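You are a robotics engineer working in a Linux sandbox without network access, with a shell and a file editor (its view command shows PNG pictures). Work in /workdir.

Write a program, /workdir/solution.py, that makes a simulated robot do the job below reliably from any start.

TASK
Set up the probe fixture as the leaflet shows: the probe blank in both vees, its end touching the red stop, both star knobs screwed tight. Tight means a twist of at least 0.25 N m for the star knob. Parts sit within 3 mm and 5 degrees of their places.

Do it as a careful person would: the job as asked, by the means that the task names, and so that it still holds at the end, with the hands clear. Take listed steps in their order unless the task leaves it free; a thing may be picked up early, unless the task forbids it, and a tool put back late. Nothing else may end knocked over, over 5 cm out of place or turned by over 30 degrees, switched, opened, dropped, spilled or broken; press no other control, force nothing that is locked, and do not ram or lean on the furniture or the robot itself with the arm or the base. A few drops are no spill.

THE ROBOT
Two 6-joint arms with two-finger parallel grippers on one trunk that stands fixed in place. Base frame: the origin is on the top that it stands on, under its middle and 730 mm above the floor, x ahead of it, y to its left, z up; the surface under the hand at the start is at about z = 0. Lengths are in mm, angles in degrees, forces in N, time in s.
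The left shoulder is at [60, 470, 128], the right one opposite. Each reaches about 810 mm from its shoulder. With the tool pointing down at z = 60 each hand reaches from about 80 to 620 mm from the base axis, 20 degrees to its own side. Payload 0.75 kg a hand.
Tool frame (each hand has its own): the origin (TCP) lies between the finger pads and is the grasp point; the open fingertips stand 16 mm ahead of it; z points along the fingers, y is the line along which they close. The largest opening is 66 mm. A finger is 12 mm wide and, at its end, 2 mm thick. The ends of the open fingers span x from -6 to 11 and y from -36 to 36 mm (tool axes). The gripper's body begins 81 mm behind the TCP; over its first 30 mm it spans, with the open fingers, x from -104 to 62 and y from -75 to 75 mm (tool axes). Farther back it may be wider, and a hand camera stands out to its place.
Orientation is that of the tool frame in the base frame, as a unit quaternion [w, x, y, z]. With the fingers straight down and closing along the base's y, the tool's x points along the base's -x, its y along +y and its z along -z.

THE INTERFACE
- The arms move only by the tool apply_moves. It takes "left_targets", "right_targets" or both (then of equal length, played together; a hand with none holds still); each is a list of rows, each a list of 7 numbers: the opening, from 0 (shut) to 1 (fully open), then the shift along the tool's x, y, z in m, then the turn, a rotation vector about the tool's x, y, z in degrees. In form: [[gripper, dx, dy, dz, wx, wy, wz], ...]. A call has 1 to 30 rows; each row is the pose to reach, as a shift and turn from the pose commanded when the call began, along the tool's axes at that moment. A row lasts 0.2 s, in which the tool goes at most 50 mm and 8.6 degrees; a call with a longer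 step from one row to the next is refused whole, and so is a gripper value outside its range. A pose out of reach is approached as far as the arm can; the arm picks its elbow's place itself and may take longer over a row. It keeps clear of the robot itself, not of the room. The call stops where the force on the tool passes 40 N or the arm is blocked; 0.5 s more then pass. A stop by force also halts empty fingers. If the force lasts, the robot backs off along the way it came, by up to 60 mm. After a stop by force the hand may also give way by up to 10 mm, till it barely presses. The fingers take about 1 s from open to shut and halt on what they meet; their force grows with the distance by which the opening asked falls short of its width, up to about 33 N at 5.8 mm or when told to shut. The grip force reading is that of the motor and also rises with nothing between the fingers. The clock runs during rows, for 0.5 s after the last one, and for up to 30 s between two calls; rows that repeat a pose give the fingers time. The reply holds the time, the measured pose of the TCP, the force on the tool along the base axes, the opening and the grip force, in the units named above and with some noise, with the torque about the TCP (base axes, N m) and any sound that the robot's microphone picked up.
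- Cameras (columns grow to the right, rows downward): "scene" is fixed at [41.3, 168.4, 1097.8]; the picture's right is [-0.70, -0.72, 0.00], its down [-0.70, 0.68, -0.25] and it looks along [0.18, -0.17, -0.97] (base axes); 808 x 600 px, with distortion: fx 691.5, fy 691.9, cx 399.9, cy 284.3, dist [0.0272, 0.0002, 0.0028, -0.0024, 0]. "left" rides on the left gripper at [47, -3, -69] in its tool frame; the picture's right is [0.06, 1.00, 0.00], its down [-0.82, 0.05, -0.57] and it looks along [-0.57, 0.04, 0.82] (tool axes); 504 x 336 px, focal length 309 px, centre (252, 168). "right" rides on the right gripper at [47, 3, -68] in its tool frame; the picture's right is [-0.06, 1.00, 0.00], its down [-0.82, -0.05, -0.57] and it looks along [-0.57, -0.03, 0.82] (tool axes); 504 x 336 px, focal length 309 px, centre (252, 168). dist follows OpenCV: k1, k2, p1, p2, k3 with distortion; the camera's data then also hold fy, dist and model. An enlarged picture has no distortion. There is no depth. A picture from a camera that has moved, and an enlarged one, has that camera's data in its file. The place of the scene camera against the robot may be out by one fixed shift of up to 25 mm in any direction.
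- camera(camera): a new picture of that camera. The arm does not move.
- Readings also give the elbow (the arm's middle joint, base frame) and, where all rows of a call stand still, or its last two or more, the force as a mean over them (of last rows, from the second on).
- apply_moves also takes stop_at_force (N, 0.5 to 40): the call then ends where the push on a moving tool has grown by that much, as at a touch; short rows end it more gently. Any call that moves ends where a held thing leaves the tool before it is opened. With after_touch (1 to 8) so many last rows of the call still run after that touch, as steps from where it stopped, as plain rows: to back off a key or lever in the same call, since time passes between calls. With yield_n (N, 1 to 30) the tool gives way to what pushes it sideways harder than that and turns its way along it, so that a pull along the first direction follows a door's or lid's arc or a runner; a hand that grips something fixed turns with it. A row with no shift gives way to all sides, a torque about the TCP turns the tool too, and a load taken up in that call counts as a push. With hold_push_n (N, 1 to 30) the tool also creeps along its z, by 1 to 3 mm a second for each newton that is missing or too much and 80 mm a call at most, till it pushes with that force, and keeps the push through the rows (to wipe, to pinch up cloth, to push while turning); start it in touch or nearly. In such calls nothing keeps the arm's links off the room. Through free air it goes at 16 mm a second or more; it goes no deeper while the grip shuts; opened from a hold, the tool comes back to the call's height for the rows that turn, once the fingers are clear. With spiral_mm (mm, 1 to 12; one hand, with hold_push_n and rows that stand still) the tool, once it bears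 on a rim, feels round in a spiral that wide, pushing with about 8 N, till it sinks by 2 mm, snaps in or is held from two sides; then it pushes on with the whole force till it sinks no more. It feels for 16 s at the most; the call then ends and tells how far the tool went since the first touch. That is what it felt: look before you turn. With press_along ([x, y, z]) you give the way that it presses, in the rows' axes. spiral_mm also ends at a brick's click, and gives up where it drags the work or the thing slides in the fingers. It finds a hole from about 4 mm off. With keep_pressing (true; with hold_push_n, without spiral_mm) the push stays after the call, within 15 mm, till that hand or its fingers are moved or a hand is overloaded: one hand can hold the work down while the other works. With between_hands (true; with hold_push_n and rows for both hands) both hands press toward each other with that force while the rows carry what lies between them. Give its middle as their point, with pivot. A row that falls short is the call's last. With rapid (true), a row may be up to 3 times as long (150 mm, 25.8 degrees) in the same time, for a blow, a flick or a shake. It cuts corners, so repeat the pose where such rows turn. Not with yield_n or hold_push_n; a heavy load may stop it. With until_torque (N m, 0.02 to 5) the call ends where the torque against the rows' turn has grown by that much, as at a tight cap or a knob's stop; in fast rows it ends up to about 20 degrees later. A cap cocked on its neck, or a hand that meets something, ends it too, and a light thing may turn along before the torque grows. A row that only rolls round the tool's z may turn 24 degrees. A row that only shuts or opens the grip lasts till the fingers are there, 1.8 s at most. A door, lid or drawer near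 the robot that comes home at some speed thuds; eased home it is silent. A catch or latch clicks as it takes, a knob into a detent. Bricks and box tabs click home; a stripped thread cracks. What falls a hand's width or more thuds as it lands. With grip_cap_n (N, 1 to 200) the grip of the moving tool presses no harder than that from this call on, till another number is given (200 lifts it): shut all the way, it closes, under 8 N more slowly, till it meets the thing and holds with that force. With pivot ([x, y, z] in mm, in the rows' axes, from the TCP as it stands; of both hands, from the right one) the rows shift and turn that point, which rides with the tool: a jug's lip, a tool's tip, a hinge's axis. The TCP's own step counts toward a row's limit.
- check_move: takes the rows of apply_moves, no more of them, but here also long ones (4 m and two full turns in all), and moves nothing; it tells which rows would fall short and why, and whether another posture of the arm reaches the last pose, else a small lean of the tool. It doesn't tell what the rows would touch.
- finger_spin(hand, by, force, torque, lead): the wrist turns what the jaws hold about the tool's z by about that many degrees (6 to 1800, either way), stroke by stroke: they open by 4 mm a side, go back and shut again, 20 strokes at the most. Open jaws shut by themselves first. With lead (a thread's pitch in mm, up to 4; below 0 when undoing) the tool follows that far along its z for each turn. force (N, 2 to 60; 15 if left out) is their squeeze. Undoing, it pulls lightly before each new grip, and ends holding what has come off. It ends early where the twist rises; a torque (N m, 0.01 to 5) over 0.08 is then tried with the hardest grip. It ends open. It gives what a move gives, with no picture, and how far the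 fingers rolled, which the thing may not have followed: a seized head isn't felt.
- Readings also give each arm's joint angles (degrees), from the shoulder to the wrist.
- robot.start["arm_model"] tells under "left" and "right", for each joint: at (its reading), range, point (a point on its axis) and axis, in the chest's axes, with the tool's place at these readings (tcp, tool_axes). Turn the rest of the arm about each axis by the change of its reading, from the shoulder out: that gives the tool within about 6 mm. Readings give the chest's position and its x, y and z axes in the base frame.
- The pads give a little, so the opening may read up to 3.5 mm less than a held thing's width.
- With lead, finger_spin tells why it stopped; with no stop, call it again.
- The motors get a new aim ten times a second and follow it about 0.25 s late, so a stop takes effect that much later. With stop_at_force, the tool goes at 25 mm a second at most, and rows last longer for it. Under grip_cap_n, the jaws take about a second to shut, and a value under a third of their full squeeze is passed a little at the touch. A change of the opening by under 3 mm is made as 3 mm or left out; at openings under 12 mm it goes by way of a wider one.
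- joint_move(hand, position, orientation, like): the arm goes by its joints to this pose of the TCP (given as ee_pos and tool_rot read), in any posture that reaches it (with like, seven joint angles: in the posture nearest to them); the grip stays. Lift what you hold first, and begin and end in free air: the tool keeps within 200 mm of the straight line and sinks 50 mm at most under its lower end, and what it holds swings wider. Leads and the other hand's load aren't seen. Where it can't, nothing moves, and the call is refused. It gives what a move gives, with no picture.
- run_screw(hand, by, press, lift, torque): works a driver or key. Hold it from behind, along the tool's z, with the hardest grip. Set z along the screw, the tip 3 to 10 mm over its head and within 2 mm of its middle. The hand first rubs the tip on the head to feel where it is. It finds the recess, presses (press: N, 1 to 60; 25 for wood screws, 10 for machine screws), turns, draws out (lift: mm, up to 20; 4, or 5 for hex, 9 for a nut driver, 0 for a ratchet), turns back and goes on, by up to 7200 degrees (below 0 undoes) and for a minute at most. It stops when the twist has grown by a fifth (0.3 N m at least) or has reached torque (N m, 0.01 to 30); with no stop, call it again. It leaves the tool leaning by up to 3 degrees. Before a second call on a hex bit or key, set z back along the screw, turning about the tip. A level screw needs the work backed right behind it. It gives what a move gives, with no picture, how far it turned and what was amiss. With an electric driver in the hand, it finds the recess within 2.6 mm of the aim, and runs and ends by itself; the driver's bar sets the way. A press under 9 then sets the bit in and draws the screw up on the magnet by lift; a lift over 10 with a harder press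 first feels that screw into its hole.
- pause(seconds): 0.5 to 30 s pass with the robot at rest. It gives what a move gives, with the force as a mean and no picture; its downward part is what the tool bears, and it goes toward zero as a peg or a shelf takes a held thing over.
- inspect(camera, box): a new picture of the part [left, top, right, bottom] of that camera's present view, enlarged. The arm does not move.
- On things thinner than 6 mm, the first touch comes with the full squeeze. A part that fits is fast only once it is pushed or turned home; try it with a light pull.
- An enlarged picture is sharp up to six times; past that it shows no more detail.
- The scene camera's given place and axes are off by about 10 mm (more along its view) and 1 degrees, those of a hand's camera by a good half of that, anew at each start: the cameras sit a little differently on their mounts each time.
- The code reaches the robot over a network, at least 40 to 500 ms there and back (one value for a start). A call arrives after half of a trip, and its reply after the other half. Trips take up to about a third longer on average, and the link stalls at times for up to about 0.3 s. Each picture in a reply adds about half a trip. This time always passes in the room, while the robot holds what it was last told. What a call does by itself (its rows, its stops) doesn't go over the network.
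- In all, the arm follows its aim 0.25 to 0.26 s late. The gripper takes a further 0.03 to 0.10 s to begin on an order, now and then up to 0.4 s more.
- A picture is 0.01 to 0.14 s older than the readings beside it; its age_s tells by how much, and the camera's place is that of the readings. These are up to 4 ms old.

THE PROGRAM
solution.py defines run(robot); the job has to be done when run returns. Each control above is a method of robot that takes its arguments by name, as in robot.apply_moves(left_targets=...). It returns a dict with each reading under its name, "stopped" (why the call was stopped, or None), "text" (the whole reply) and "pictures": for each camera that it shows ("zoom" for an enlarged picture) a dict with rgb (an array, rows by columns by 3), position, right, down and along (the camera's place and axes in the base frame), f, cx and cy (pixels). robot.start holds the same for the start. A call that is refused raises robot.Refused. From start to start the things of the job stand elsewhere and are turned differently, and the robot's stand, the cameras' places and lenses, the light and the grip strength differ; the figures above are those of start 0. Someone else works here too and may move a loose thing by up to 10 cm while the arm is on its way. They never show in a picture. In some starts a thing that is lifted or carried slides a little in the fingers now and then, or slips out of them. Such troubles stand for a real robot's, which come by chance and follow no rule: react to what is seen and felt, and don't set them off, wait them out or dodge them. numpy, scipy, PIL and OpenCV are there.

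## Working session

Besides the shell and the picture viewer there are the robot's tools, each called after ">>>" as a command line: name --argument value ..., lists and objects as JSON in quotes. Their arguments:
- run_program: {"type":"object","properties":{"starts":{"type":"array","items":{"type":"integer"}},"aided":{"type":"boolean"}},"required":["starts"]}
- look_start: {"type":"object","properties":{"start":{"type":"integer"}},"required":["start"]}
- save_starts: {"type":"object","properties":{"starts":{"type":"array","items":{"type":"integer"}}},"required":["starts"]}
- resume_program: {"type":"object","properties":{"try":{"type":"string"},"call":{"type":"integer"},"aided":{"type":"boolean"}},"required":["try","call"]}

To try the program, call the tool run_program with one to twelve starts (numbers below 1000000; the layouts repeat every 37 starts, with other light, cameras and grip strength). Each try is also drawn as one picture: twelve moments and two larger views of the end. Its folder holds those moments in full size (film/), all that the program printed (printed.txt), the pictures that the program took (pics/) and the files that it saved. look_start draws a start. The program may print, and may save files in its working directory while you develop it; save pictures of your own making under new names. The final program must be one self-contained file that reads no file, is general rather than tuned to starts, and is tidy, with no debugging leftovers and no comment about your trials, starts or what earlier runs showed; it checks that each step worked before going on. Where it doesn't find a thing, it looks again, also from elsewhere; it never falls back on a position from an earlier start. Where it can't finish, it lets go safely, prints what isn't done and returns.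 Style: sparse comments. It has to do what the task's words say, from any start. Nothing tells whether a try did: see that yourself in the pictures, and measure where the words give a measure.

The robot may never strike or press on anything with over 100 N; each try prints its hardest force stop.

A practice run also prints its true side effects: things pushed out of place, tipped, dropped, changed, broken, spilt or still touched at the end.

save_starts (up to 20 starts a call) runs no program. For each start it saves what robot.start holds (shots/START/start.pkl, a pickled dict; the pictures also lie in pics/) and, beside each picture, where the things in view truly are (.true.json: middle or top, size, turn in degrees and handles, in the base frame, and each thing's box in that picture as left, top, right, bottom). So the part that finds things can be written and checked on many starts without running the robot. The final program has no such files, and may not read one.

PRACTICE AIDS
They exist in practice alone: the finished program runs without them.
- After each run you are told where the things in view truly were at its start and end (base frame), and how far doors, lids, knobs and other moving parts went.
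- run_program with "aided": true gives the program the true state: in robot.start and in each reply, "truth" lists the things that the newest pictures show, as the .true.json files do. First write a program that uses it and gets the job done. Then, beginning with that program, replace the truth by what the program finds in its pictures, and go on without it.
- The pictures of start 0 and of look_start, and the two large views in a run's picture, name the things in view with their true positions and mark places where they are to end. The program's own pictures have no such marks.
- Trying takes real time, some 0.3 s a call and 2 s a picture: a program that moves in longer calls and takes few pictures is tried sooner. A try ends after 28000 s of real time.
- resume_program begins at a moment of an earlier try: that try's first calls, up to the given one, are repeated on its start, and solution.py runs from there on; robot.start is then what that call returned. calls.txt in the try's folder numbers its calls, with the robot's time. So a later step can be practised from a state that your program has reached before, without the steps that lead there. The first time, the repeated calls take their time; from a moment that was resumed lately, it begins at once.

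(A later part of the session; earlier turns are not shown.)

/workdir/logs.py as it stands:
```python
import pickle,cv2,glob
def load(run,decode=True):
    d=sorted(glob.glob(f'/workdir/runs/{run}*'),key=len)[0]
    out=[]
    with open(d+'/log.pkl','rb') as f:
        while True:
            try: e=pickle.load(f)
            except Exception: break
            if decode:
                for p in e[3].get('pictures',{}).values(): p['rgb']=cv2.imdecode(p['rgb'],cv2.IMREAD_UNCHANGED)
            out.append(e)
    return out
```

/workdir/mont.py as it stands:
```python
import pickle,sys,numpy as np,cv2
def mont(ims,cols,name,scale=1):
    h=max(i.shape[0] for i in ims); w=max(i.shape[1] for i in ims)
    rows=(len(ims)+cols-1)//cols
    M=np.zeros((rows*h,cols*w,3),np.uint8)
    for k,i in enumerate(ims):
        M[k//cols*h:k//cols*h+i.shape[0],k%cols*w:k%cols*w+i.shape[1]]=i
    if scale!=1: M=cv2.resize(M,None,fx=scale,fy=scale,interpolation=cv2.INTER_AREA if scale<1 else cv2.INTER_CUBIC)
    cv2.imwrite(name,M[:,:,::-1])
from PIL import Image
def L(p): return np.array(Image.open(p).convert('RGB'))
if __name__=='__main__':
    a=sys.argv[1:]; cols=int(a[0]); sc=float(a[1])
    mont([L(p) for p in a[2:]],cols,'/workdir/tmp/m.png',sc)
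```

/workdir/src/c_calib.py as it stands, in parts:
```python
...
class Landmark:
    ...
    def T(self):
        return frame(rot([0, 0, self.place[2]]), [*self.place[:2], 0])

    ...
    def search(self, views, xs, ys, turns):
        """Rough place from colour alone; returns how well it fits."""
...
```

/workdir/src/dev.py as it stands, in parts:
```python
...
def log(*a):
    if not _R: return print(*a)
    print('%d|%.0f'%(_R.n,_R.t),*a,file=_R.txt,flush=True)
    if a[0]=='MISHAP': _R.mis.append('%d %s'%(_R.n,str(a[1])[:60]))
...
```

```bash
cd /workdir && cat runs/015_start*/log.txt | grep examine | python -c "
import sys,re,collections
D=collections.defaultdict(list)
for l in sys.stdin:
    m=re.search(r'examine (\w+ ?\w*) \[.*tilt (\d+) score ([\d.]+) T(\d+)',l)
    if not m: continue
    k,t,s,g=m.groups(); t=int(t)
    D[k.strip(),'up' if t<5 else 'inv' if t>175 else 'other','true' if int(g)<5 else 'FALSE'].append(int(float(s)*100))
for k in sorted(D): v=sorted(D[k]); print(k,len(v),v if len(v)<16 else v[:7]+['..',v[len(v)//2],'..']+v[-6:])
"; grep -h "spot" runs/015_start*/log.txt | grep -E "^(9|10)[0-9]\|" | cut -d' ' -f3- | sed 's/\[[^]]*\] //g' | sort | awk '{printf "%s\n",$0}' | cut -c1-110 | head -120
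```

```text
('dowel pin', 'other', 'FALSE') 75 [0, 0, 9, 12, 20, 34, 35, '..', 49, '..', 62, 63, 63, 64, 65, 68]
('dowel pin', 'other', 'true') 14 [56, 61, 65, 66, 67, 67, 68, 69, 71, 72, 72, 72, 74, 74]
('dowel pin', 'up', 'FALSE') 2 [21, 67]
('dowel pin', 'up', 'true') 59 [28, 36, 39, 43, 47, 49, 56, '..', 70, '..', 80, 81, 82, 82, 82, 83]
('end stop', 'inv', 'true') 6 [78, 80, 80, 81, 81, 84]
('end stop', 'other', 'true') 18 [69, 72, 73, 73, 73, 76, 76, '..', 78, '..', 79, 79, 79, 79, 80, 80]
('end stop', 'up', 'true') 5 [66, 74, 74, 82, 82]
('heel post', 'other', 'true') 22 [32, 35, 61, 62, 63, 63, 64, '..', 70, '..', 73, 74, 74, 74, 76, 79]
('heel post', 'up', 'FALSE') 1 [80]
('heel post', 'up', 'true') 16 [69, 69, 70, 70, 72, 72, 72, '..', 74, '..', 76, 77, 77, 77, 78, 79]
('height setter', 'inv', 'true') 2 [84, 84]
('height setter', 'other', 'FALSE') 4 [0, 0, 12, 16]
('height setter', 'other', 'true') 38 [56, 57, 57, 57, 57, 59, 60, '..', 64, '..', 67, 69, 69, 69, 70, 71]
('height setter', 'up', 'true') 9 [73, 74, 75, 75, 76, 78, 80, 80, 81]
('probe blank', 'other', 'FALSE') 1 [62]
('probe blank', 'other', 'true') 21 [37, 39, 43, 49, 50, 51, 52, '..', 56, '..', 62, 62, 65, 65, 65, 66]
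('star knob', 'inv', 'true') 2 [64, 68]
('star knob', 'other', 'FALSE') 2 [62, 63]
('star knob', 'other', 'true') 6 [63, 64, 65, 69, 73, 78]
('star knob', 'up', 'FALSE') 6 [77, 79, 82, 84, 86, 88]
('star knob', 'up', 'true') 6 [76, 82, 86, 88, 88, 89]
('strap clamp', 'other', 'true') 6 [73, 74, 75, 77, 77, 80]
('strap clamp', 'up', 'true') 19 [68, 72, 74, 75, 76, 77, 79, '..', 83, '..', 84, 84, 85, 85, 85, 86]
('vee block', 'other', 'FALSE') 3 [3, 17, 28]
('vee block', 'other', 'true') 16 [52, 54, 61, 66, 68, 68, 71, '..', 71, '..', 76, 77, 77, 79, 80, 81]
('vee block', 'up', 'true') 19 [62, 66, 67, 67, 71, 74, 74, '..', 78, '..', 80, 81, 82, 82, 87, 88]
('washer', 'other', 'FALSE') 99 [0, 0, 0, 0, 2, 12, 15, '..', 30, '..', 44, 44, 44, 44, 45, 51]
('washer', 'up', 'FALSE') 7 [0, 24, 31, 41, 75, 77, 79]
('washer', 'up', 'true') 19 [62, 64, 64, 66, 71, 72, 72, '..', 74, '..', 76, 76, 76, 77, 78, 78]
dowel pin t0 s0.57 T2; t0 s0.56 T1; t0 s0.51 T2; t0 s0.48 T1; t90 s0.29 T67; t90 s0.28 T71;
dowel pin t0 s0.59 T2; t90 s0.54 T3; t0 s0.48 T2; t0 s0.44 T3; t90 s0.40 T55; t90 s0.39 T59;
dowel pin t0 s0.64 T1; t0 s0.61 T2; t0 s0.55 T1; t90 s0.42 T1; t90 s0.39 T86; t90 s0.38 T87;
dowel pin t0 s0.69 T1; t0 s0.56 T2; t0 s0.42 T2; t90 s0.32 T54; t119 s0.16 T97;
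dowel pin t0 s0.70 T2; t0 s0.61 T1; t0 s0.58 T2; t90 s0.51 T2; t7 s0.38 T181; t90 s0.32 T77;
dowel pin t0 s0.71 T1; t0 s0.64 T2; t0 s0.56 T1; t0 s0.48 T1; t59 s0.27 T79; t73 s0.24 T76;
dowel pin t0 s0.71 T3; t0 s0.71 T2; t0 s0.51 T3; t0 s0.41 T2; t90 s0.40 T82; t90 s0.38 T73;
dowel pin t0 s0.72 T1; t0 s0.54 T1; t0 s0.44 T1; t0 s0.44 T1; t90 s0.42 T64; t90 s0.41 T55;
dowel pin t0 s0.72 T1; t0 s0.68 T1; t0 s0.66 T1; t0 s0.51 T1; t90 s0.39 T67; t90 s0.37 T85;
dowel pin t0 s0.76 T1; t0 s0.65 T0; t0 s0.63 T0; t90 s0.47 T86; t90 s0.42 T79; t0 s0.36 T134;
dowel pin t0 s0.77 T1; t0 s0.76 T2; t0 s0.73 T1; t0 s0.73 T3; t90 s0.41 T91; t90 s0.39 T91;
dowel pin t0 s0.77 T3; t0 s0.70 T4; t0 s0.70 T4; t0 s0.68 T3; t90 s0.38 T93; t90 s0.37 T94;
end stop t0 s0.47 T3;
end stop t0 s0.48 T0;
end stop t0 s0.52 T3;
end stop t0 s0.60 T1;
end stop t0 s0.60 T1;
end stop t0 s0.68 T3;
end stop t0 s0.72 T1;
end stop t180 s0.65 T1; t90 s0.18 T16;
end stop t180 s0.65 T1; t98 s0.20 T14;
end stop t90 s0.52 T4; t135 s0.21 T14; t152 s0.19 T17;
end stop t90 s0.55 T3; t46 s0.20 T17; t66 s0.15 T18;
end stop t90 s0.56 T1; t155 s0.26 T18;
heel post t0 s0.42 T3; t0 s0.41 T4; t6 s0.23 T155;
heel post t0 s0.56 T2; t116 s0.36 T3; t44 s0.17 T18; t90 s0.17 T16;
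heel post t0 s0.57 T0; t0 s0.52 T1; t90 s0.23 T16;
heel post t0 s0.59 T1; t0 s0.58 T2; t39 s0.16 T63; t129 s0.16 T143;
heel post t0 s0.60 T3; t0 s0.58 T3;
heel post t0 s0.61 T3; t102 s0.53 T3;
heel post t0 s0.62 T1; t0 s0.58 T1; t90 s0.25 T15;
heel post t0 s0.63 T1; t0 s0.59 T1; t90 s0.26 T17;
heel post t0 s0.69 T3; t0 s0.66 T4;
heel post t0 s0.70 T2; t0 s0.70 T2; t90 s0.25 T166; t41 s0.17 T52;
heel post t90 s0.57 T1; t0 s0.54 T2;
heel post t90 s0.68 T3; t90 s0.67 T2; t54 s0.15 T67;
height setter t0 s0.35 T3;
height setter t0 s0.61 T4;
height setter t0 s0.65 T2;
height setter t0 s0.66 T1;
height setter t0 s0.67 T3;
height setter t0 s0.68 T2;
height setter t0 s0.68 T2;
height setter t0 s0.70 T1;
height setter t180 s0.64 T0;
height setter t180 s0.77 T1;
height setter t90 s0.58 T1;
height setter t90 s0.64 T3;
probe blank t90 s0.53 T3;
probe blank t90 s0.55 T0;
probe blank t90 s0.55 T2;
probe blank t90 s0.56 T2;
probe blank t90 s0.56 T3;
probe blank t90 s0.57 T1;
probe blank t90 s0.58 T0; t90 s0.34 T171;
probe blank t90 s0.59 T2;
probe blank t90 s0.59 T2;
probe blank t90 s0.60 T2;
probe blank t90 s0.60 T3;
probe blank t90 s0.62 T1; t90 s0.29 T275;
star knob t0 s0.57 T999; t0 s0.57 T999;
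star knob t0 s0.57 T999; t53 s0.55 T999;
star knob t0 s0.58 T4; t0 s0.56 T2;
star knob t0 s0.60 T122; t0 s0.56 T2;
star knob t0 s0.60 T999; t0 s0.54 T999;
star knob t0 s0.66 T2; t0 s0.53 T3;
star knob t0 s0.70 T2; t0 s0.70 T61;
star knob t0 s0.71 T1; t90 s0.67 T1;
star knob t0 s0.77 T999; t0 s0.75 T999;
star knob t0 s0.79 T999; t0 s0.78 T999;
star knob t180 s0.68 T2; t0 s0.66 T2;
star knob t52 s0.53 T999; t45 s0.44 T999;
strap clamp t0 s0.63 T1; t178 s0.62 T3;
strap clamp t0 s0.71 T2; t0 s0.70 T2;
strap clamp t0 s0.72 T1; t0 s0.62 T1;
strap clamp t0 s0.72 T2; t0 s0.61 T2;
strap clamp t0 s0.72 T2; t0 s0.69 T2;
strap clamp t0 s0.73 T2; t0 s0.71 T3;
strap clamp t0 s0.80 T2; t9 s0.74 T2;
strap clamp t0 s0.81 T1; t9 s0.73 T1;
strap clamp t0 s0.85 T1; t144 s0.54 T2;
strap clamp t1 s0.75 T3; t1 s0.74 T4;
strap clamp t1 s0.80 T3; t0 s0.59 T1;
strap clamp t10 s0.67 T1; t0 s0.66 T1;
vee block t0 s0.61 T2; t0 s0.61 T2; t180 s0.31 T23;
vee block t0 s0.65 T1; t10 s0.26 T3; t113 s0.21 T21;
vee block t0 s0.67 T3; t0 s0.57 T3; t0 s0.28 T21;
vee block t0 s0.69 T2; t0 s0.68 T1; t180 s0.31 T22;
vee block t0 s0.70 T3; t16 s0.52 T2;
vee block t0 s0.72 T3; t16 s0.67 T4; t0 s0.35 T24;
vee block t0 s0.74 T1; t0 s0.72 T1; t0 s0.30 T22; t108 s0.19 T20;
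vee block t0 s0.74 T1; t0 s0.72 T1; t90 s0.20 T19; t0 s0.16 T29;
vee block t0 s0.74 T2; t0 s0.72 T2; t0 s0.35 T23; t0 s0.22 T28;
vee block t0 s0.76 T1; t0 s0.66 T2; t91 s0.28 T19;
vee block t0 s0.79 T3; t180 s0.34 T23;
vee block t166 s0.64 T1; t166 s0.63 T2;
washer t0 s0.67 T4; t0 s0.61 T4;
washer t0 s0.68 T1; t0 s0.67 T1; t7 s0.32 T86; t12 s0.16 T157;
washer t0 s0.69 T1; t0 s0.69 T1;
washer t0 s0.69 T3; t0 s0.66 T3;
washer t0 s0.70 T1; t0 s0.70 T1;
washer t0 s0.70 T3; t0 s0.67 T3;
washer t0 s0.71 T3; t0 s0.71 T3;
washer t0 s0.72 T2; t0 s0.70 T1; t0 s0.20 T221;
washer t0 s0.73 T2; t0 s0.68 T2;
washer t0 s0.76 T1; t0 s0.73 T1;
washer t0 s0.76 T3; t0 s0.70 T3;
washer t0 s0.76 T3; t0 s0.76 T4;
```

```bash
cd /workdir && export OMP_NUM_THREADS=1; grep -n "washer" runs/015_start36/log.txt | grep -v "examine" | head -12 | cut -c1-200; awk '/plan washer/{c++} c>=2' runs/015_start36/log.txt | head -40 | cut -c1-200; python fits.py --s=.6 --c=4 015_start32 242 301 233
```

```text
14:96|167 spot washer [ 280. -405.   19.] t0 s0.67 T4; [ 280. -365.   19.] t0 s0.61 T4;
328:769|1279 plan washer right cost 1.6 tilts 21 20  [301.51 103.98  56.3 ]
347:807|1331   seated washer [0.07 0.01 0.14] tilt 0.4 [0.63 0.54 0.42 0.36 0.13 0.63]
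349:811|1341 plan washer right cost 3.5 tilts 29 30  [401.18  95.93  56.3 ]
380:869|1424   seated washer [-0.5  -0.01 12.58] tilt 0.2 [0.23 0.19 0.25 0.19 0.15 0.13]
381:871|1427   seated washer [-0.23  0.08 18.21] tilt 0.4 [0.21 0.17 0.18 0.17 0.17 0.14]
383:886|1458 spot washer [393.  24.  33.] t59 s0.27 T84; [296.  31.  34.] t55 s0.25 T78; [538.  75.  16.] t42 s0.20 T141;
389:933|1547 spot washer [ 235. -323.   16.] t51 s0.24 T60; [ 233. -270.   16.] t40 s0.18 T105; [ 503. -216.   20.] t7 s0.17 T271;
396:980|1634 spot washer [352. 509.   8.] t46 s0.77 T402; [362. 507.  10.] t47 s0.77 T398; [370. 507.   9.] t46 s0.77 T398;
398:995|1668 spot washer [251. 512.  10.] t52 s0.44 T414; [252. 476.  10.] t56 s0.42 T378; [243. 516.   6.] t24 s0.31 T419;
401:1013|1713 spot washer [251. 480.   9.] t53 s0.39 T382; [245. 513.   9.] t60 s0.36 T416; [251. 516.   4.] t10 s0.30 T418;
415:1085|1864 spot washer [ 237. -339.    7.] t0 s0.21 T49;
811|1341 plan washer right cost 3.5 tilts 29 30  [401.18  95.93  56.3 ]
814|1345   near 40 [-0.05  0.05 -0.  ] share 0.86
817|1349   near 14 [-0.02  0.07  0.03] share 0.82
819|1352   at grasp [0.34 0.66 0.34] opening 36
820|1353   shut w 20.4 off 0.0 [ 0.01 -0.    0.11]
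822|1355   gauge 0 [0.8  0.84 0.5 ] [0.11 0.02 0.34] [-0.   -0.08 -0.  ] w 20.4
826|1364   plate agreement 0.89
827|1364   gauge 0 [0.76 0.81 0.23] [-0.31  0.06  0.13] [ 0.05 -0.04  0.03] w 20.4
829|1368   over [-0.64 -0.48 -4.24]
830|1369   in 0 [-0.12 -0.15  3.13] [2.6, 3.0, -0.2]
831|1371   in 0 [0.28 0.29 2.9 ] [2.0, 1.9, 6.9]
833|1372   gauge 0 [0.77 0.86 0.62 0.19] [-0.05 -0.03  0.08] [ 0.04 -0.08  0.02] w 20.4
835|1376   over [-0.59  0.65  0.43]
836|1377   in 1 [0.72 1.47 3.32] [1.5, 0.5, 8.7]
837|1379   in 1 [-0.1  -0.62  2.11] [5.1, 7.8, 1.6]
839|1380   gauge 0 [0.78 0.81 0.43 0.2 ] [-0.   -0.04 -0.04] [-0.   -0.04 -0.  ] w 20.4
841|1384   over [ 0.15  0.23 -1.97]
842|1385   in 2 [1.01 0.6  3.41] [5.4, 7.8, 1.9]
843|1387   in 2 [1.38 1.69 3.45] [3.8, 5.0, 5.9]
846|1391   over [-0.06  0.   -0.61]
847|1393   in 3 [0.69 1.62 2.98] [3.6, 5.0, 10.7]
848|1394   in 3 [0.63 1.   3.06] [-5.2, -6.2, 1.1]
850|1396   gauge 0 [0.77 0.86 0.39 0.33] [-0.01  0.02 -0.04] [-0.   -0.08 -0.  ] w 20.4
852|1399   over [-0.35 -0.61 -1.83]
853|1400   in 4 [-0.72  1.05  3.99] [1.5, 2.4, 0.6]
854|1402   in 4 [0.13 3.08 1.73] [2.9, 6.4, 11.1]
855|1404   down 0 10 [0.08 3.16 5.19] [2.2, 5.0, 9.6]
857|1406   down 2.5 10 [-1.04  2.29  5.25] [-4.0, -6.2, 1.9]
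859|1409   down -2.5 10 [-0.6   1.08  5.47] [5.8, 7.0, 2.2]
861|1412   down 5 10 [-1.24  2.6   5.24] [-5.1, -6.9, 1.2]
863|1414   down -5 10 [0.07 1.98 5.3 ] [4.0, 7.5, 2.2]
869|1424   seated washer [-0.5  -0.01 12.58] tilt 0.2 [0.23 0.19 0.25 0.19 0.15 0.13]
871|1427   seated washer [-0.23  0.08 18.21] tilt 0.4 [0.21 0.17 0.18 0.17 0.17 0.14]
876|1438 examine washer [399.65 108.71  35.07] moved [ -3.27   8.64 -45.39] tilt 10 score 0.00 T26
886|1458 spot washer [393.  24.  33.] t59 s0.27 T84; [296.  31.  34.] t55 s0.25 T78; [538.  75.  16.] t42 s0.20 T141;
890|1467 examine washer [396.34  38.58  36.63] moved [ 3.73 14.94  3.31] tilt 11 score 0.00 T70
894|1473 examine washer [303.52  43.56  38.77] moved [ 7.14 12.86  5.02] tilt 7 score 0.28 T64
896|1478 examine washer [293.58  43.15  32.26] moved [-2.8  12.44 -1.5 ] tilt 10 score 0.02 T67
900|1488 examine washer [549.27  72.98   9.99] moved [11.41 -1.81 -6.48] tilt 0 score 0.31 T154
902|1492 examine washer [548.67  79.38   2.97] moved [ 10.82   4.59 -13.5 ] tilt 2 score 0.00 T154
```

View /workdir/tmp/m.png

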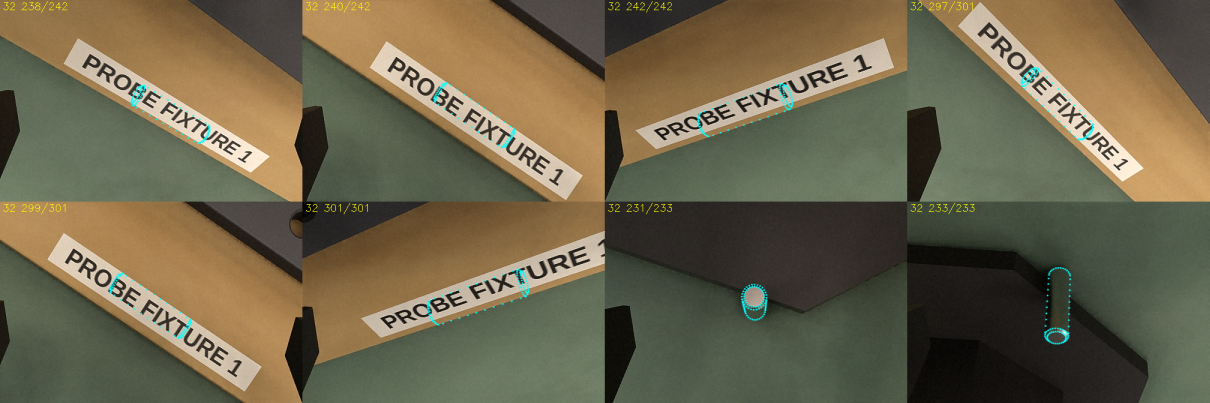

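```bash
cd /workdir && cat > st_in.py <<'E'
import sys,re,glob,collections
D=collections.defaultdict(list)
for f in sorted(glob.glob('runs/%s_*/log.txt'%sys.argv[1])):
    kind=None;last=None;out=[]
    def flush():
        global last
        if kind and last is not None:
            D[kind].append(last[0]*2+last[1])
            if last[0]>=2: print(f[9:-8],kind,side,tilt,'tries',last[0]+1,'at',n)
        last=None
    for l in open(f):
        m=re.match(r'(\d+)\|\d+ plan (.*) (left|right) cost \S+ tilts (\d+ \d+)',l)
        if m: flush(); n,kind,side,tilt=m.groups()
        m=re.match(r'\d+\|\d+   in (\d)',l)
        if m: k=int(m.group(1)); last=(k,int(last is not None and last[0]==k))
    flush()
for k,v in D.items(): print(k,sorted(collections.Counter(v).items()))
E
python st_in.py 015
```

```text
start0 end stop left 45 45 tries 7 at 365
start0 heel post right 20 20 tries 8 at 461
start1 dowel pin left 10 10 tries 4 at 129
start1 dowel pin left 0 0 tries 8 at 204
start1 dowel pin left 0 0 tries 5 at 282
start1 heel post left 0 0 tries 4 at 553
start1 star knob right 40 50 tries 6 at 918
start10 vee block left 0 0 tries 5 at 236
start10 vee block left 23 0 tries 3 at 296
start10 height setter right 48 45 tries 6 at 345
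start10 end stop left 45 45 tries 3 at 444
start14 end stop left 45 45 tries 8 at 430
start14 end stop left 45 45 tries 4 at 511
start16 dowel pin left 30 30 tries 4 at 147
start22 dowel pin left 40 50 tries 7 at 184
start22 dowel pin left 10 10 tries 4 at 260
start22 end stop left 45 45 tries 7 at 481
start22 heel post left 45 45 tries 4 at 607
start28 dowel pin left 30 30 tries 7 at 391
start36 dowel pin left 0 0 tries 4 at 132
start36 dowel pin left 0 0 tries 4 at 218
start36 heel post right 40 40 tries 6 at 547
start36 strap clamp right 20 20 tries 6 at 654
start36 washer right 29 30 tries 5 at 811
start4 vee block left 9 10 tries 4 at 253
start9 dowel pin left 0 0 tries 4 at 192
dowel pin [(0, 20), (1, 13), (2, 3), (3, 4), (6, 5), (7, 1), (9, 1), (12, 1), (13, 1), (15, 1)]
vee block [(0, 16), (1, 3), (4, 1), (6, 1), (8, 1)]
height setter [(0, 4), (1, 4), (3, 1), (10, 1)]
end stop [(0, 2), (1, 2), (2, 2), (5, 1), (6, 1), (12, 1), (13, 1), (15, 1)]
heel post [(0, 9), (1, 7), (2, 1), (6, 1), (7, 1), (11, 1), (15, 1)]
probe blank [(0, 11)]
strap clamp [(0, 17), (1, 2), (10, 1)]
washer [(0, 16), (1, 2), (2, 1), (9, 1)]
star knob [(0, 10), (1, 3), (3, 1), (11, 1)]
```

```bash
cd /workdir; wc -l src/*.py; ls runs | tail -20
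```

```text
   132 src/a_base.py
   204 src/b_sight.py
   258 src/c_calib.py
   159 src/d_shapes.py
    41 src/dev.py
   109 src/e_parts.py
   236 src/f_terrain.py
   157 src/g_arm.py
   180 src/h_motion.py
   231 src/i_scene.py
   360 src/j_job.py
  2067 total
009_start7
010_start18
010_start7
011_start7
012_start18
012_start7
013_start7
014_start7
015_start0
015_start1
015_start10
015_start14
015_start16
015_start22
015_start28
015_start32
015_start34
015_start36
015_start4
015_start9
```

```bash
cd /workdir; cat src/j_job.py
```

```text
STOP_SHORT, KNOB_PITCH, KNOB_TORQUE = 7.0, 1.25, 0.4


class Load:
    """A part in the fingers: its pose in tool axes, and the likeness by which the grasp was planned."""

    def __init__(self, part, T, likeness, width):
        self.part, self.kind, self.T, self.likeness, self.width = part, part.kind, T, likeness, width

    @property
    def holds(self):
        return inv(self.T @ self.likeness)[None], np.array([self.width]), np.zeros(1)


class Job(Scene):
    def gauge(self, arm):
        """Measures the part in the fingers, where it may have slid."""
        load, shape = arm.held, arm.held.kind.shape
        if arm.width < load.width - 5:
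            raise Mishap(f"the {load.kind.name} left the fingers")
        view = arm.look(apply(arm.pose @ load.T, shape.centre), min(2.2 * shape.radius + 10, 100))
        view.set_pose(arm.rig.mount)
        prior = information(0.7, 1.5, 0.7, 1.2, 0.4, 1.2)
        poses = [fit_pose(shape, load.T, [view], (2, 1.2, 0.8, 0.5), prior)]
        search, spread = Search(load.kind, [view]), np.array([0, 1, 0, 1, 0, 1])
        d = self.random.normal(0, [1, 14, 1, 4, 1, 4], (1500, 6)) * spread
        R, p = search.as_guesses(load.T)
        poses += [fit_pose(shape, T, [view], (1, 0.6), prior) for T in search.refine(turns(d[:, :3]) @ R, p + d[:, 3:], 10, spread)]
        shares = np.array([support(shape, T, [view])[0] for T in poses])
        best = (shares - 0.1 * (np.arange(len(poses)) > 0)).argmax()
        log('  gauge', best, shares, apply(poses[best], load.kind.point) - apply(load.T, load.kind.point), rotvec(poses[best][:3, :3] @ load.T[:3, :3].T), 'w %.1f' % arm.width)  #D
        note_fit(load.kind, poses[best], [view], self.bare, load.T)  #D
        if shares[best] > 0.25:
            load.T = poses[best]
        elif arm.width < max(load.width - 4, 0.8):
            raise Mishap(f"the {load.kind.name} is not in the fingers")

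    def come_near(self, arm, part, tool, offset):
        """Travels to an offset from a tool pose; a pose that proves out of reach is shunned for that part."""
        try:
            self.travel(arm, shifted(tool, offset))
            arm.check_reach(tool)
        except OutOfReach:
            part.shunned.append((arm, tool))
            raise

    def reach_for(self, arm, part, tool, width):
        """Brings the open fingers round a part."""
        kind, terrain, grasp = part.kind, self.terrain(part), inv(part.T) @ tool
        arm.grip = min(opening_for(terrain, tool, width) / FULL_WIDTH, 1)
        self.come_near(arm, part, tool, 40 * retreat(tool))
        views, part.views = part.views, []
        for height in (40, 14):
            views = views + [arm.look(part.centre, min(2 * kind.shape.radius + 20, 110))]
            T = fitted(kind, part.T, views, terrain)
            share = support(kind.shape, T, views[-1:], terrain.hides)[0]
            log('  near', height, apply(T, kind.shape.centre) - part.centre, 'share %.2f' % share)  #D
            note_fit(kind, T, views, terrain, part.T)  #D
            if share < 0.25 and height == 40:
                raise Mishap(f"the {kind.name} is no longer where it was")
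            part.T, tool = T, T @ grasp
            if height == 40:
                arm.place(shifted(tool, 24 * retreat(tool)), pace=12)
                arm.place(shifted(tool, 14 * retreat(tool)))
        arm.place(shifted(tool, 5 * retreat(tool)), free=False)
        short = arm.place(tool, free=False)[2]
        log('  at grasp', apply(arm.pose, FINGERTIP) - apply(tool, FINGERTIP), 'opening %.0f' % (arm.grip * 66))  #D
        if abs(short) > 1.3:
            extra = np.clip(short, 0, 3)
            short = arm.place(shifted(tool, -extra * UP), free=False)[2] - extra
            log('  at grasp', apply(arm.pose, FINGERTIP) - apply(tool, FINGERTIP))  #D
        if short > 2.5:
            part.shunned.append((arm, tool))
            raise Mishap(f"the fingers met something beside the {kind.name}")

    def grip(self, arm, part, grasp, tool):
        kind, width = part.kind, part.kind.widths[grasp]
        likeness = inv(part.T) @ tool @ inv(kind.grasps[grasp])
        self.reach_for(arm, part, tool, width)
        arm.open_to(0)
        T = inv(arm.pose) @ part.T
        pinch, across = apply(T @ likeness, kind.pinches[grasp]), (T @ likeness @ kind.grasps[grasp])[:3, 1]
        log('  shut w %.1f' % arm.width, 'off %.1f' % pinch[1], np.degrees(np.cross(across, [0, 1, 0])))  #D
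        if not width - 5 < arm.width < width + 3:
            part.shunned.append((arm, tool))
            raise Mishap(f"the fingers did not close on the {kind.name} as they should")
        arm.hold(Load(part, nudged(T, np.r_[np.degrees(np.cross(across, [0, 1, 0])), 0, -pinch[1], 0], pinch), likeness, width))

    def release(self, arm):
        """Opens just wide enough and draws the fingers up."""
        load = arm.held
        load.part.T = arm.pose @ load.T
        arm.hold(None)
        arm.open_to(opening_for(self.terrain(load.part), arm.pose, load.width))
        arm.slide(shifted(arm.pose, 45 * retreat(arm.pose)), 12)

    def hover(self, arm, goal, rise):
        """Carries the load to above a goal; returns the likeness of the goal that suits the arm."""
        load = arm.held
        for _ in range(3):
            station = Station([arm], self.terrain(), load.part, goal, load.holds)
            if np.isfinite(station.costs[0, 0]):
                with contextlib.suppress(OutOfReach):
                    self.come_near(arm, load.part, station.tools[0, 0], rise * UP)
                    return inv(goal) @ station.tools[0, 0] @ load.T
        raise Mishap(f"the {load.kind.name} cannot be put down as it is held")

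    def set_down(self, arm, goal):
        goal = goal @ self.hover(arm, goal, 25)
        self.gauge(arm)
        tool, point = goal @ inv(arm.held.T), apply(arm.held.T, arm.held.kind.shape.centre)
        for height in (12, 4):
            arm.place(shifted(tool, height * UP), point)
        short = arm.place(shifted(tool, -0.6 * UP), point, 3, False)[2] - 0.6
        log('  set down', short, arm.reply[arm.side + '_ft_force'])  #D
        if short > 0.8:
            short = arm.place(shifted(tool, -(1 + min(short, 2)) * UP), point, 3, False)
            log('  set down', short, arm.reply[arm.side + '_ft_force'])  #D
        self.release(arm)

    def engage(self, arm, goal):
        """Lowers the load a little way onto its mate, feeling round for it; returns where it went in."""
        load, kind = arm.held, arm.held.kind
        for k, offset in enumerate([np.zeros(3)] * 2 + [2 * heading(a) for a in (0, 180, 60, 240, 120, 300)]):
            if k < 2 or k % 2 == 0:
                self.gauge(arm)
            tool, point = shifted(goal, offset) @ inv(load.T), apply(load.T, kind.point)
            for _ in range(3):
                arm.place(shifted(tool, (kind.entry + 10) * UP), point)
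                error = arm.place(shifted(tool, (kind.entry + 3) * UP), point)
                log('  over', error)  #D
                if np.hypot(*error[:2]) < 1.2:
                    break
            depth = max(kind.entry - 4, 0)
            for extra in (0, 2):
                error = arm.place(shifted(tool, (depth - extra) * UP), point, 3, False)
                log('  in', k, error - extra * UP, arm.reply[arm.side + '_ft_force'])  #D
                if error[2] - extra < 2:
                    return shifted(goal, offset)
            arm.slide(shifted(arm.pose, 16 * UP), 8)
        raise Mishap(f"the {kind.name} would not go in")

    def insert(self, arm, seat):
        """Carries the load to its seat and lowers it home, with a slight twist where it sticks."""
        load, kind = arm.held, arm.held.kind
        for looks in (1, 1, 1, 0):
            likeness = self.hover(arm, self.plate.T @ seat, kind.entry + 20)
            if not looks or self.check_plate(arm, arm.look()):
                break
        goal = self.engage(arm, self.plate.T @ seat @ likeness)
        point = apply(load.T, kind.point)
        for turn in (0, 2.5, -2.5, 5, -5):
            tool = nudged(goal, np.r_[turn * UP, 0, 0, 0], apply(goal, kind.point)) @ inv(load.T)
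            for height in (10, 5, -1):
                if apply(arm.pose, point)[2] - apply(tool, point)[2] > height + 2.5 or height < 0:
                    error = arm.place(shifted(tool, height * UP), point, 5, False)
                    log('  down', turn, height, error, arm.reply[arm.side + '_ft_force'])  #D
                    if error[2] > 2.8:
                        break
            if error[2] <= 2.8:
                break
            arm.place(shifted(arm.pose, 3 * UP), point, 3, False)
        if kind is BLANK:
            self.push_to_stop(arm)
        self.release(arm)

    def push_to_stop(self, arm):
        """Slides the held blank along the vees; tells whether the hand was held back."""
        start, way = arm.pose, self.plate.T[:3, 0]
        for length in range(4, 23, 3):
            behind = -arm.place(shifted(start, length * way + 0.3 * UP), pace=2, free=False) @ way
            log('  pushed', length, '%.1f' % behind, arm.reply[arm.side + '_ft_force'])  #D
            if behind > 3.5:
                return True
        return False

    def measure_seated(self, arm, part, seat):
        """Looks at a part on its mate; returns how far it is from sitting right, or infinity if it is not there."""
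        kind, terrain, span = part.kind, self.terrain(part), min(2 * part.kind.shape.radius + 25, 110)
        goal = self.plate.T @ seat
        goal = goal @ min(kind.likenesses, key=lambda L: np.linalg.norm(goal @ L - part.T))
        views, part.views = [arm.look(apply(goal, kind.shape.centre), span)], []
        for _ in range(2):
            views += self.circle(arm, apply(goal, kind.shape.centre), 140, 1, span, views)
            spins = spun(42)[:6] if kind is KNOB else [frame()]
            trials = [shifted(goal @ L, height * UP) for height in np.arange(0, kind.entry + 10 * (kind is KNOB) + 1, 2.0) for L in spins]
            trials.sort(key=lambda T: -support(kind.shape, T, views, terrain.hides)[0])
            trials = [fit_pose(kind.shape, T, views, (1.5, 1, 0.6), information(1, 1, 3, 1, 1, 1.5), terrain.hides) for T in trials[:5] + [goal]]
            shares = [support(kind.shape, T, views, terrain.hides)[0] for T in trials]
            T = trials[int(np.argmax(shares))]
            off, tilt = apply(T, kind.point) - apply(goal, kind.point), np.linalg.norm(rotvec(T[:3, :3] @ goal[:3, :3].T)[:2])
            log('  seated', kind.name, off, 'tilt %.1f' % tilt, np.array(shares))  #D
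            note_fit(kind, T, views, terrain, goal)  #D
            if max(shares) > 0.35:
                part.T, part.views = T, views
                return max(off[2], np.hypot(*off[:2]) - 1.5 - 4 * (kind is BLANK), tilt - 2.5)
        return np.inf

    def install(self, kind, seat):
        """Brings a loose part to a seat, or a step nearer to it; returns the part once it sits there."""
        part = self.locate(kind)
        aim = shifted(seat, [-STOP_SHORT * (kind is BLANK), 0, 0])
        goal = self.plate.T @ aim
        part.favour -= 0.4
        arm, grasp, tool, target = plan_transfer(self.arms, self.terrain(part), self.mat, part, goal)
        self.grip(arm, part, grasp, tool)
        part.favour = 1
        arm.slide(shifted(arm.pose, 50 * UP), 12)
        self.gauge(arm)
        if target is not goal:
            return self.set_down(arm, target)
        self.insert(arm, aim)
        if self.measure_seated(arm, part, seat) < (4 if kind is KNOB else 1.8):
            part.seat, part.views, part.shunned = seat, [], []
            return part

    def seated(self, kind):
        return [part for part in self.parts if part.kind is kind and part.seat is not None]

    def gap_to_stop(self, blank):
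        """Measures the blank's end where it shows against the red of the stop."""
        (stop,), line = self.seated(STOP), self.plate.T @ blank.seat
        point = apply(line, [0, 0, BLANK_LENGTH])
        views = self.circle(self.nearest_arm(point), point, 130, 2, 36, facing=line[:3, 2])
        stop.T = fit_pose(STOP.shape, stop.T, views, (1, 0.6, 0.4), information(0.5, 0.5, 1, 1, 1, 0.5), self.terrain(stop).hides)
        line = fit_pose(BLANK.shape, line, views, (1, 0.6, 0.4), information(0.1, 0.1, 0.1, 0.7, 0.7, 0.3), self.terrain(blank).hides)
        gaps = []
        for view in views:
            axis = apply(line, np.arange(BLANK_LENGTH - 12, BLANK_LENGTH + 3, 0.1)[:, None] * UP)
            across = unit(np.cross(view.eye - point, line[:3, 2]))
            strip = axis + 2 * np.cross(line[:3, 2], across) + np.linspace(-0.7, 0.7, 5)[:, None, None] * across
            red = is_red(view.tones(view.project(strip))).mean(0)
            end = axis[np.argmin(np.cumsum(red - 0.5))]
            gaps.append(np.linalg.norm((end - apply(stop.T, [0, 0, 33]))[:2]) - STOP_RADIUS - BLANK_CHAMFER)
        log('gap', np.array(gaps), [round(float(unit(point - view.eye) @ line[:3, 2]), 2) for view in views])  #D
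        note_fit(BLANK, line, views, self.bare, stop.T)  #D
        return np.mean(gaps)

    def butt(self, blank):
        """Tells whether the blank's end touches the stop, after a push if it is not seen to."""
        if abs(self.gap_to_stop(blank)) < 0.8:
            return True
        station = Station(self.arms, self.terrain(blank), blank, blank.T, (BLANK.grasps, BLANK.widths, BLANK.flaws))
        a, grasp = np.unravel_index(station.costs.argmin(), station.costs.shape)
        if not np.isfinite(station.costs[a, grasp]):
            return False
        arm = self.arms[a]
        blank.views = self.circle(arm, blank.centre, 140, 1, 70)
        self.grip(arm, blank, grasp, station.tools[a, grasp])
        try:
            return self.push_to_stop(arm)
        finally:
            self.release(arm)

    def spinning_pose(self, knob):
        """The arm and the tool pose, along the knob's axis, that leave most room for the strokes."""
        terrain, best = self.terrain(knob), (np.inf,)
        for arm in self.arms:
            out = azimuth(knob.centre - arm.chain.shoulder)
            for lean in (0, 3, 6):
                axes = [rot(-lean * heading(out + 90)) @ tool_axes(out + yaw) for yaw in range(0, 360, 15)]
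                tools = np.array([frame(R, apply(knob.T, [0, 0, 12]) - 16 * R[:, 2]) for R in axes])
                crowding = np.minimum(crowding_cost(terrain, shifted(tools, -8 * UP), np.full(len(tools), 50.0)), 10)
                cost = posture_cost(arm, tools) + ndimage.uniform_filter1d(crowding, 13, mode="wrap") + lean / 2
                cost += (arm.rig.rough_joints(tools)[:, 5] / 120) ** 2 + 2 * sum(other is arm for other, _ in knob.shunned)
                best = min(best, (cost.min(), arm, tools[cost.argmin()]), key=lambda choice: choice[0])
        if not np.isfinite(best[0]):
            raise Unfinished("a star knob is out of reach for turning")
        log('tighten', best[1].side, '%.2f' % best[0], best[1].rig.rough_joints(best[2]))  #D
        return best[1:]

    def spin(self, arm):
        """Screws in the knob between the fingers; tells whether the twist rose twice with no more turning between."""
        crept, stood = 0.0, False
        for _ in range(8):
            height = arm.pose[2, 3]
            arm.take(arm.robot.finger_spin(hand=arm.side, by=900, force=25, lead=KNOB_PITCH, torque=KNOB_TORQUE))
            rolled, stop = arm.reply["fingers rolled"], arm.reply["stopped"]
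            crept += height - arm.pose[2, 3] - rolled / 360 * KNOB_PITCH
            log('  spin', rolled, arm.reply['strokes'], stop and stop[:40], 'crept %.1f' % crept, 'w %.1f' % arm.width, arm.q)  #D
            if abs(crept) > 5 or stop and "torque" not in stop:
                break
            if stop and stood and rolled < 45:
                return True
            stood = bool(stop)
        return False

    def tighten(self, knob):
        arm, tool = self.spinning_pose(knob)
        knob.views = knob.views or self.circle(arm, knob.centre, 140, 1, 70)
        self.reach_for(arm, knob, tool, 39)
        tight = self.spin(arm)
        arm.open_to(max(arm.width, 58))
        arm.rebase()
        arm.slide(shifted(arm.pose, 45 * UP), 12)
        return self.measure_seated(arm, knob, shifted(knob.seat, (KNOB_SEAT - THREAD_START) * UP)) < 1.5 and tight

    def recover(self, arm):
        """Sets down what the arm still holds and lifts it clear."""
        for _ in range(3):
            with contextlib.suppress(Mishap):
                load = arm.held
                if load and arm.width > max(load.width - 5, 0.8):
                    arm.slide(shifted(arm.pose, 35 * UP), 10, False)
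                    self.gauge(arm)
                    stations = relay_stations([arm], self.terrain(), self.mat, load.part, load.holds)
                    stations.append(Station([arm], self.terrain(), load.part, load.part.T, load.holds, 12))
                    self.set_down(arm, min(stations, key=lambda station: station.costs[0, 0] + station.toll).T)
                break
        if arm.held:
            part, T = arm.held.part, arm.pose @ arm.held.T
            part.T = shifted(T, (self.bare.floor[self.bare.cells(T[:3, 3])] - part.kind.lowest(T)) * UP)
            arm.hold(None)
        with contextlib.suppress(Mishap):
            if arm.grip == 0:
                arm.open_to(arm.width + 12)
            if apply(arm.pose, FINGERTIP)[2] < 100:
                arm.slide(shifted(arm.pose, 40 * retreat(arm.pose)), 12, False)

    def persist(self, tries, step, *details):
        """Repeats a step until it has worked; after a mishap the hand is freed and things are looked at anew."""
        trouble = "the step did not work"
        for _ in range(tries):
            try:
                if result := step(*details):
                    return result
            except (Mishap, self.arms[0].robot.Refused) as mishap:
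                log('MISHAP', mishap)  #D
                trouble = str(mishap)
                for part in self.parts:
                    part.views = []
                if self.busy:
                    self.recover(self.busy)
        raise Unfinished(trouble)


def run(robot):
    robot = Rec(robot)  #D
    job = Job(robot)
    left = [f"{kind.name} {k + 1} of {len(kind.seats)}" for kind in STEPS for k in range(len(kind.seats))]
    try:
        job.survey()
        for kind in STEPS:
            if kind in (STRAP, KNOB):
                job.persist(4, job.butt, *job.seated(BLANK))
            for seat in kind.seats:
                part = job.persist(16, job.install, kind, seat)
                if kind is KNOB:
                    job.persist(6, job.tighten, part)
                left.pop(0)
        print("The probe fixture is set up.")
    except (Unfinished, Mishap, robot.Refused) as reason:
        print(f"Stopped: {reason}. Not done: {', '.join(left)}.")
    for arm in job.arms:
        with contextlib.suppress(Mishap, robot.Refused):
            job.recover(arm)
            job.park(arm)
    finish()  #D
```

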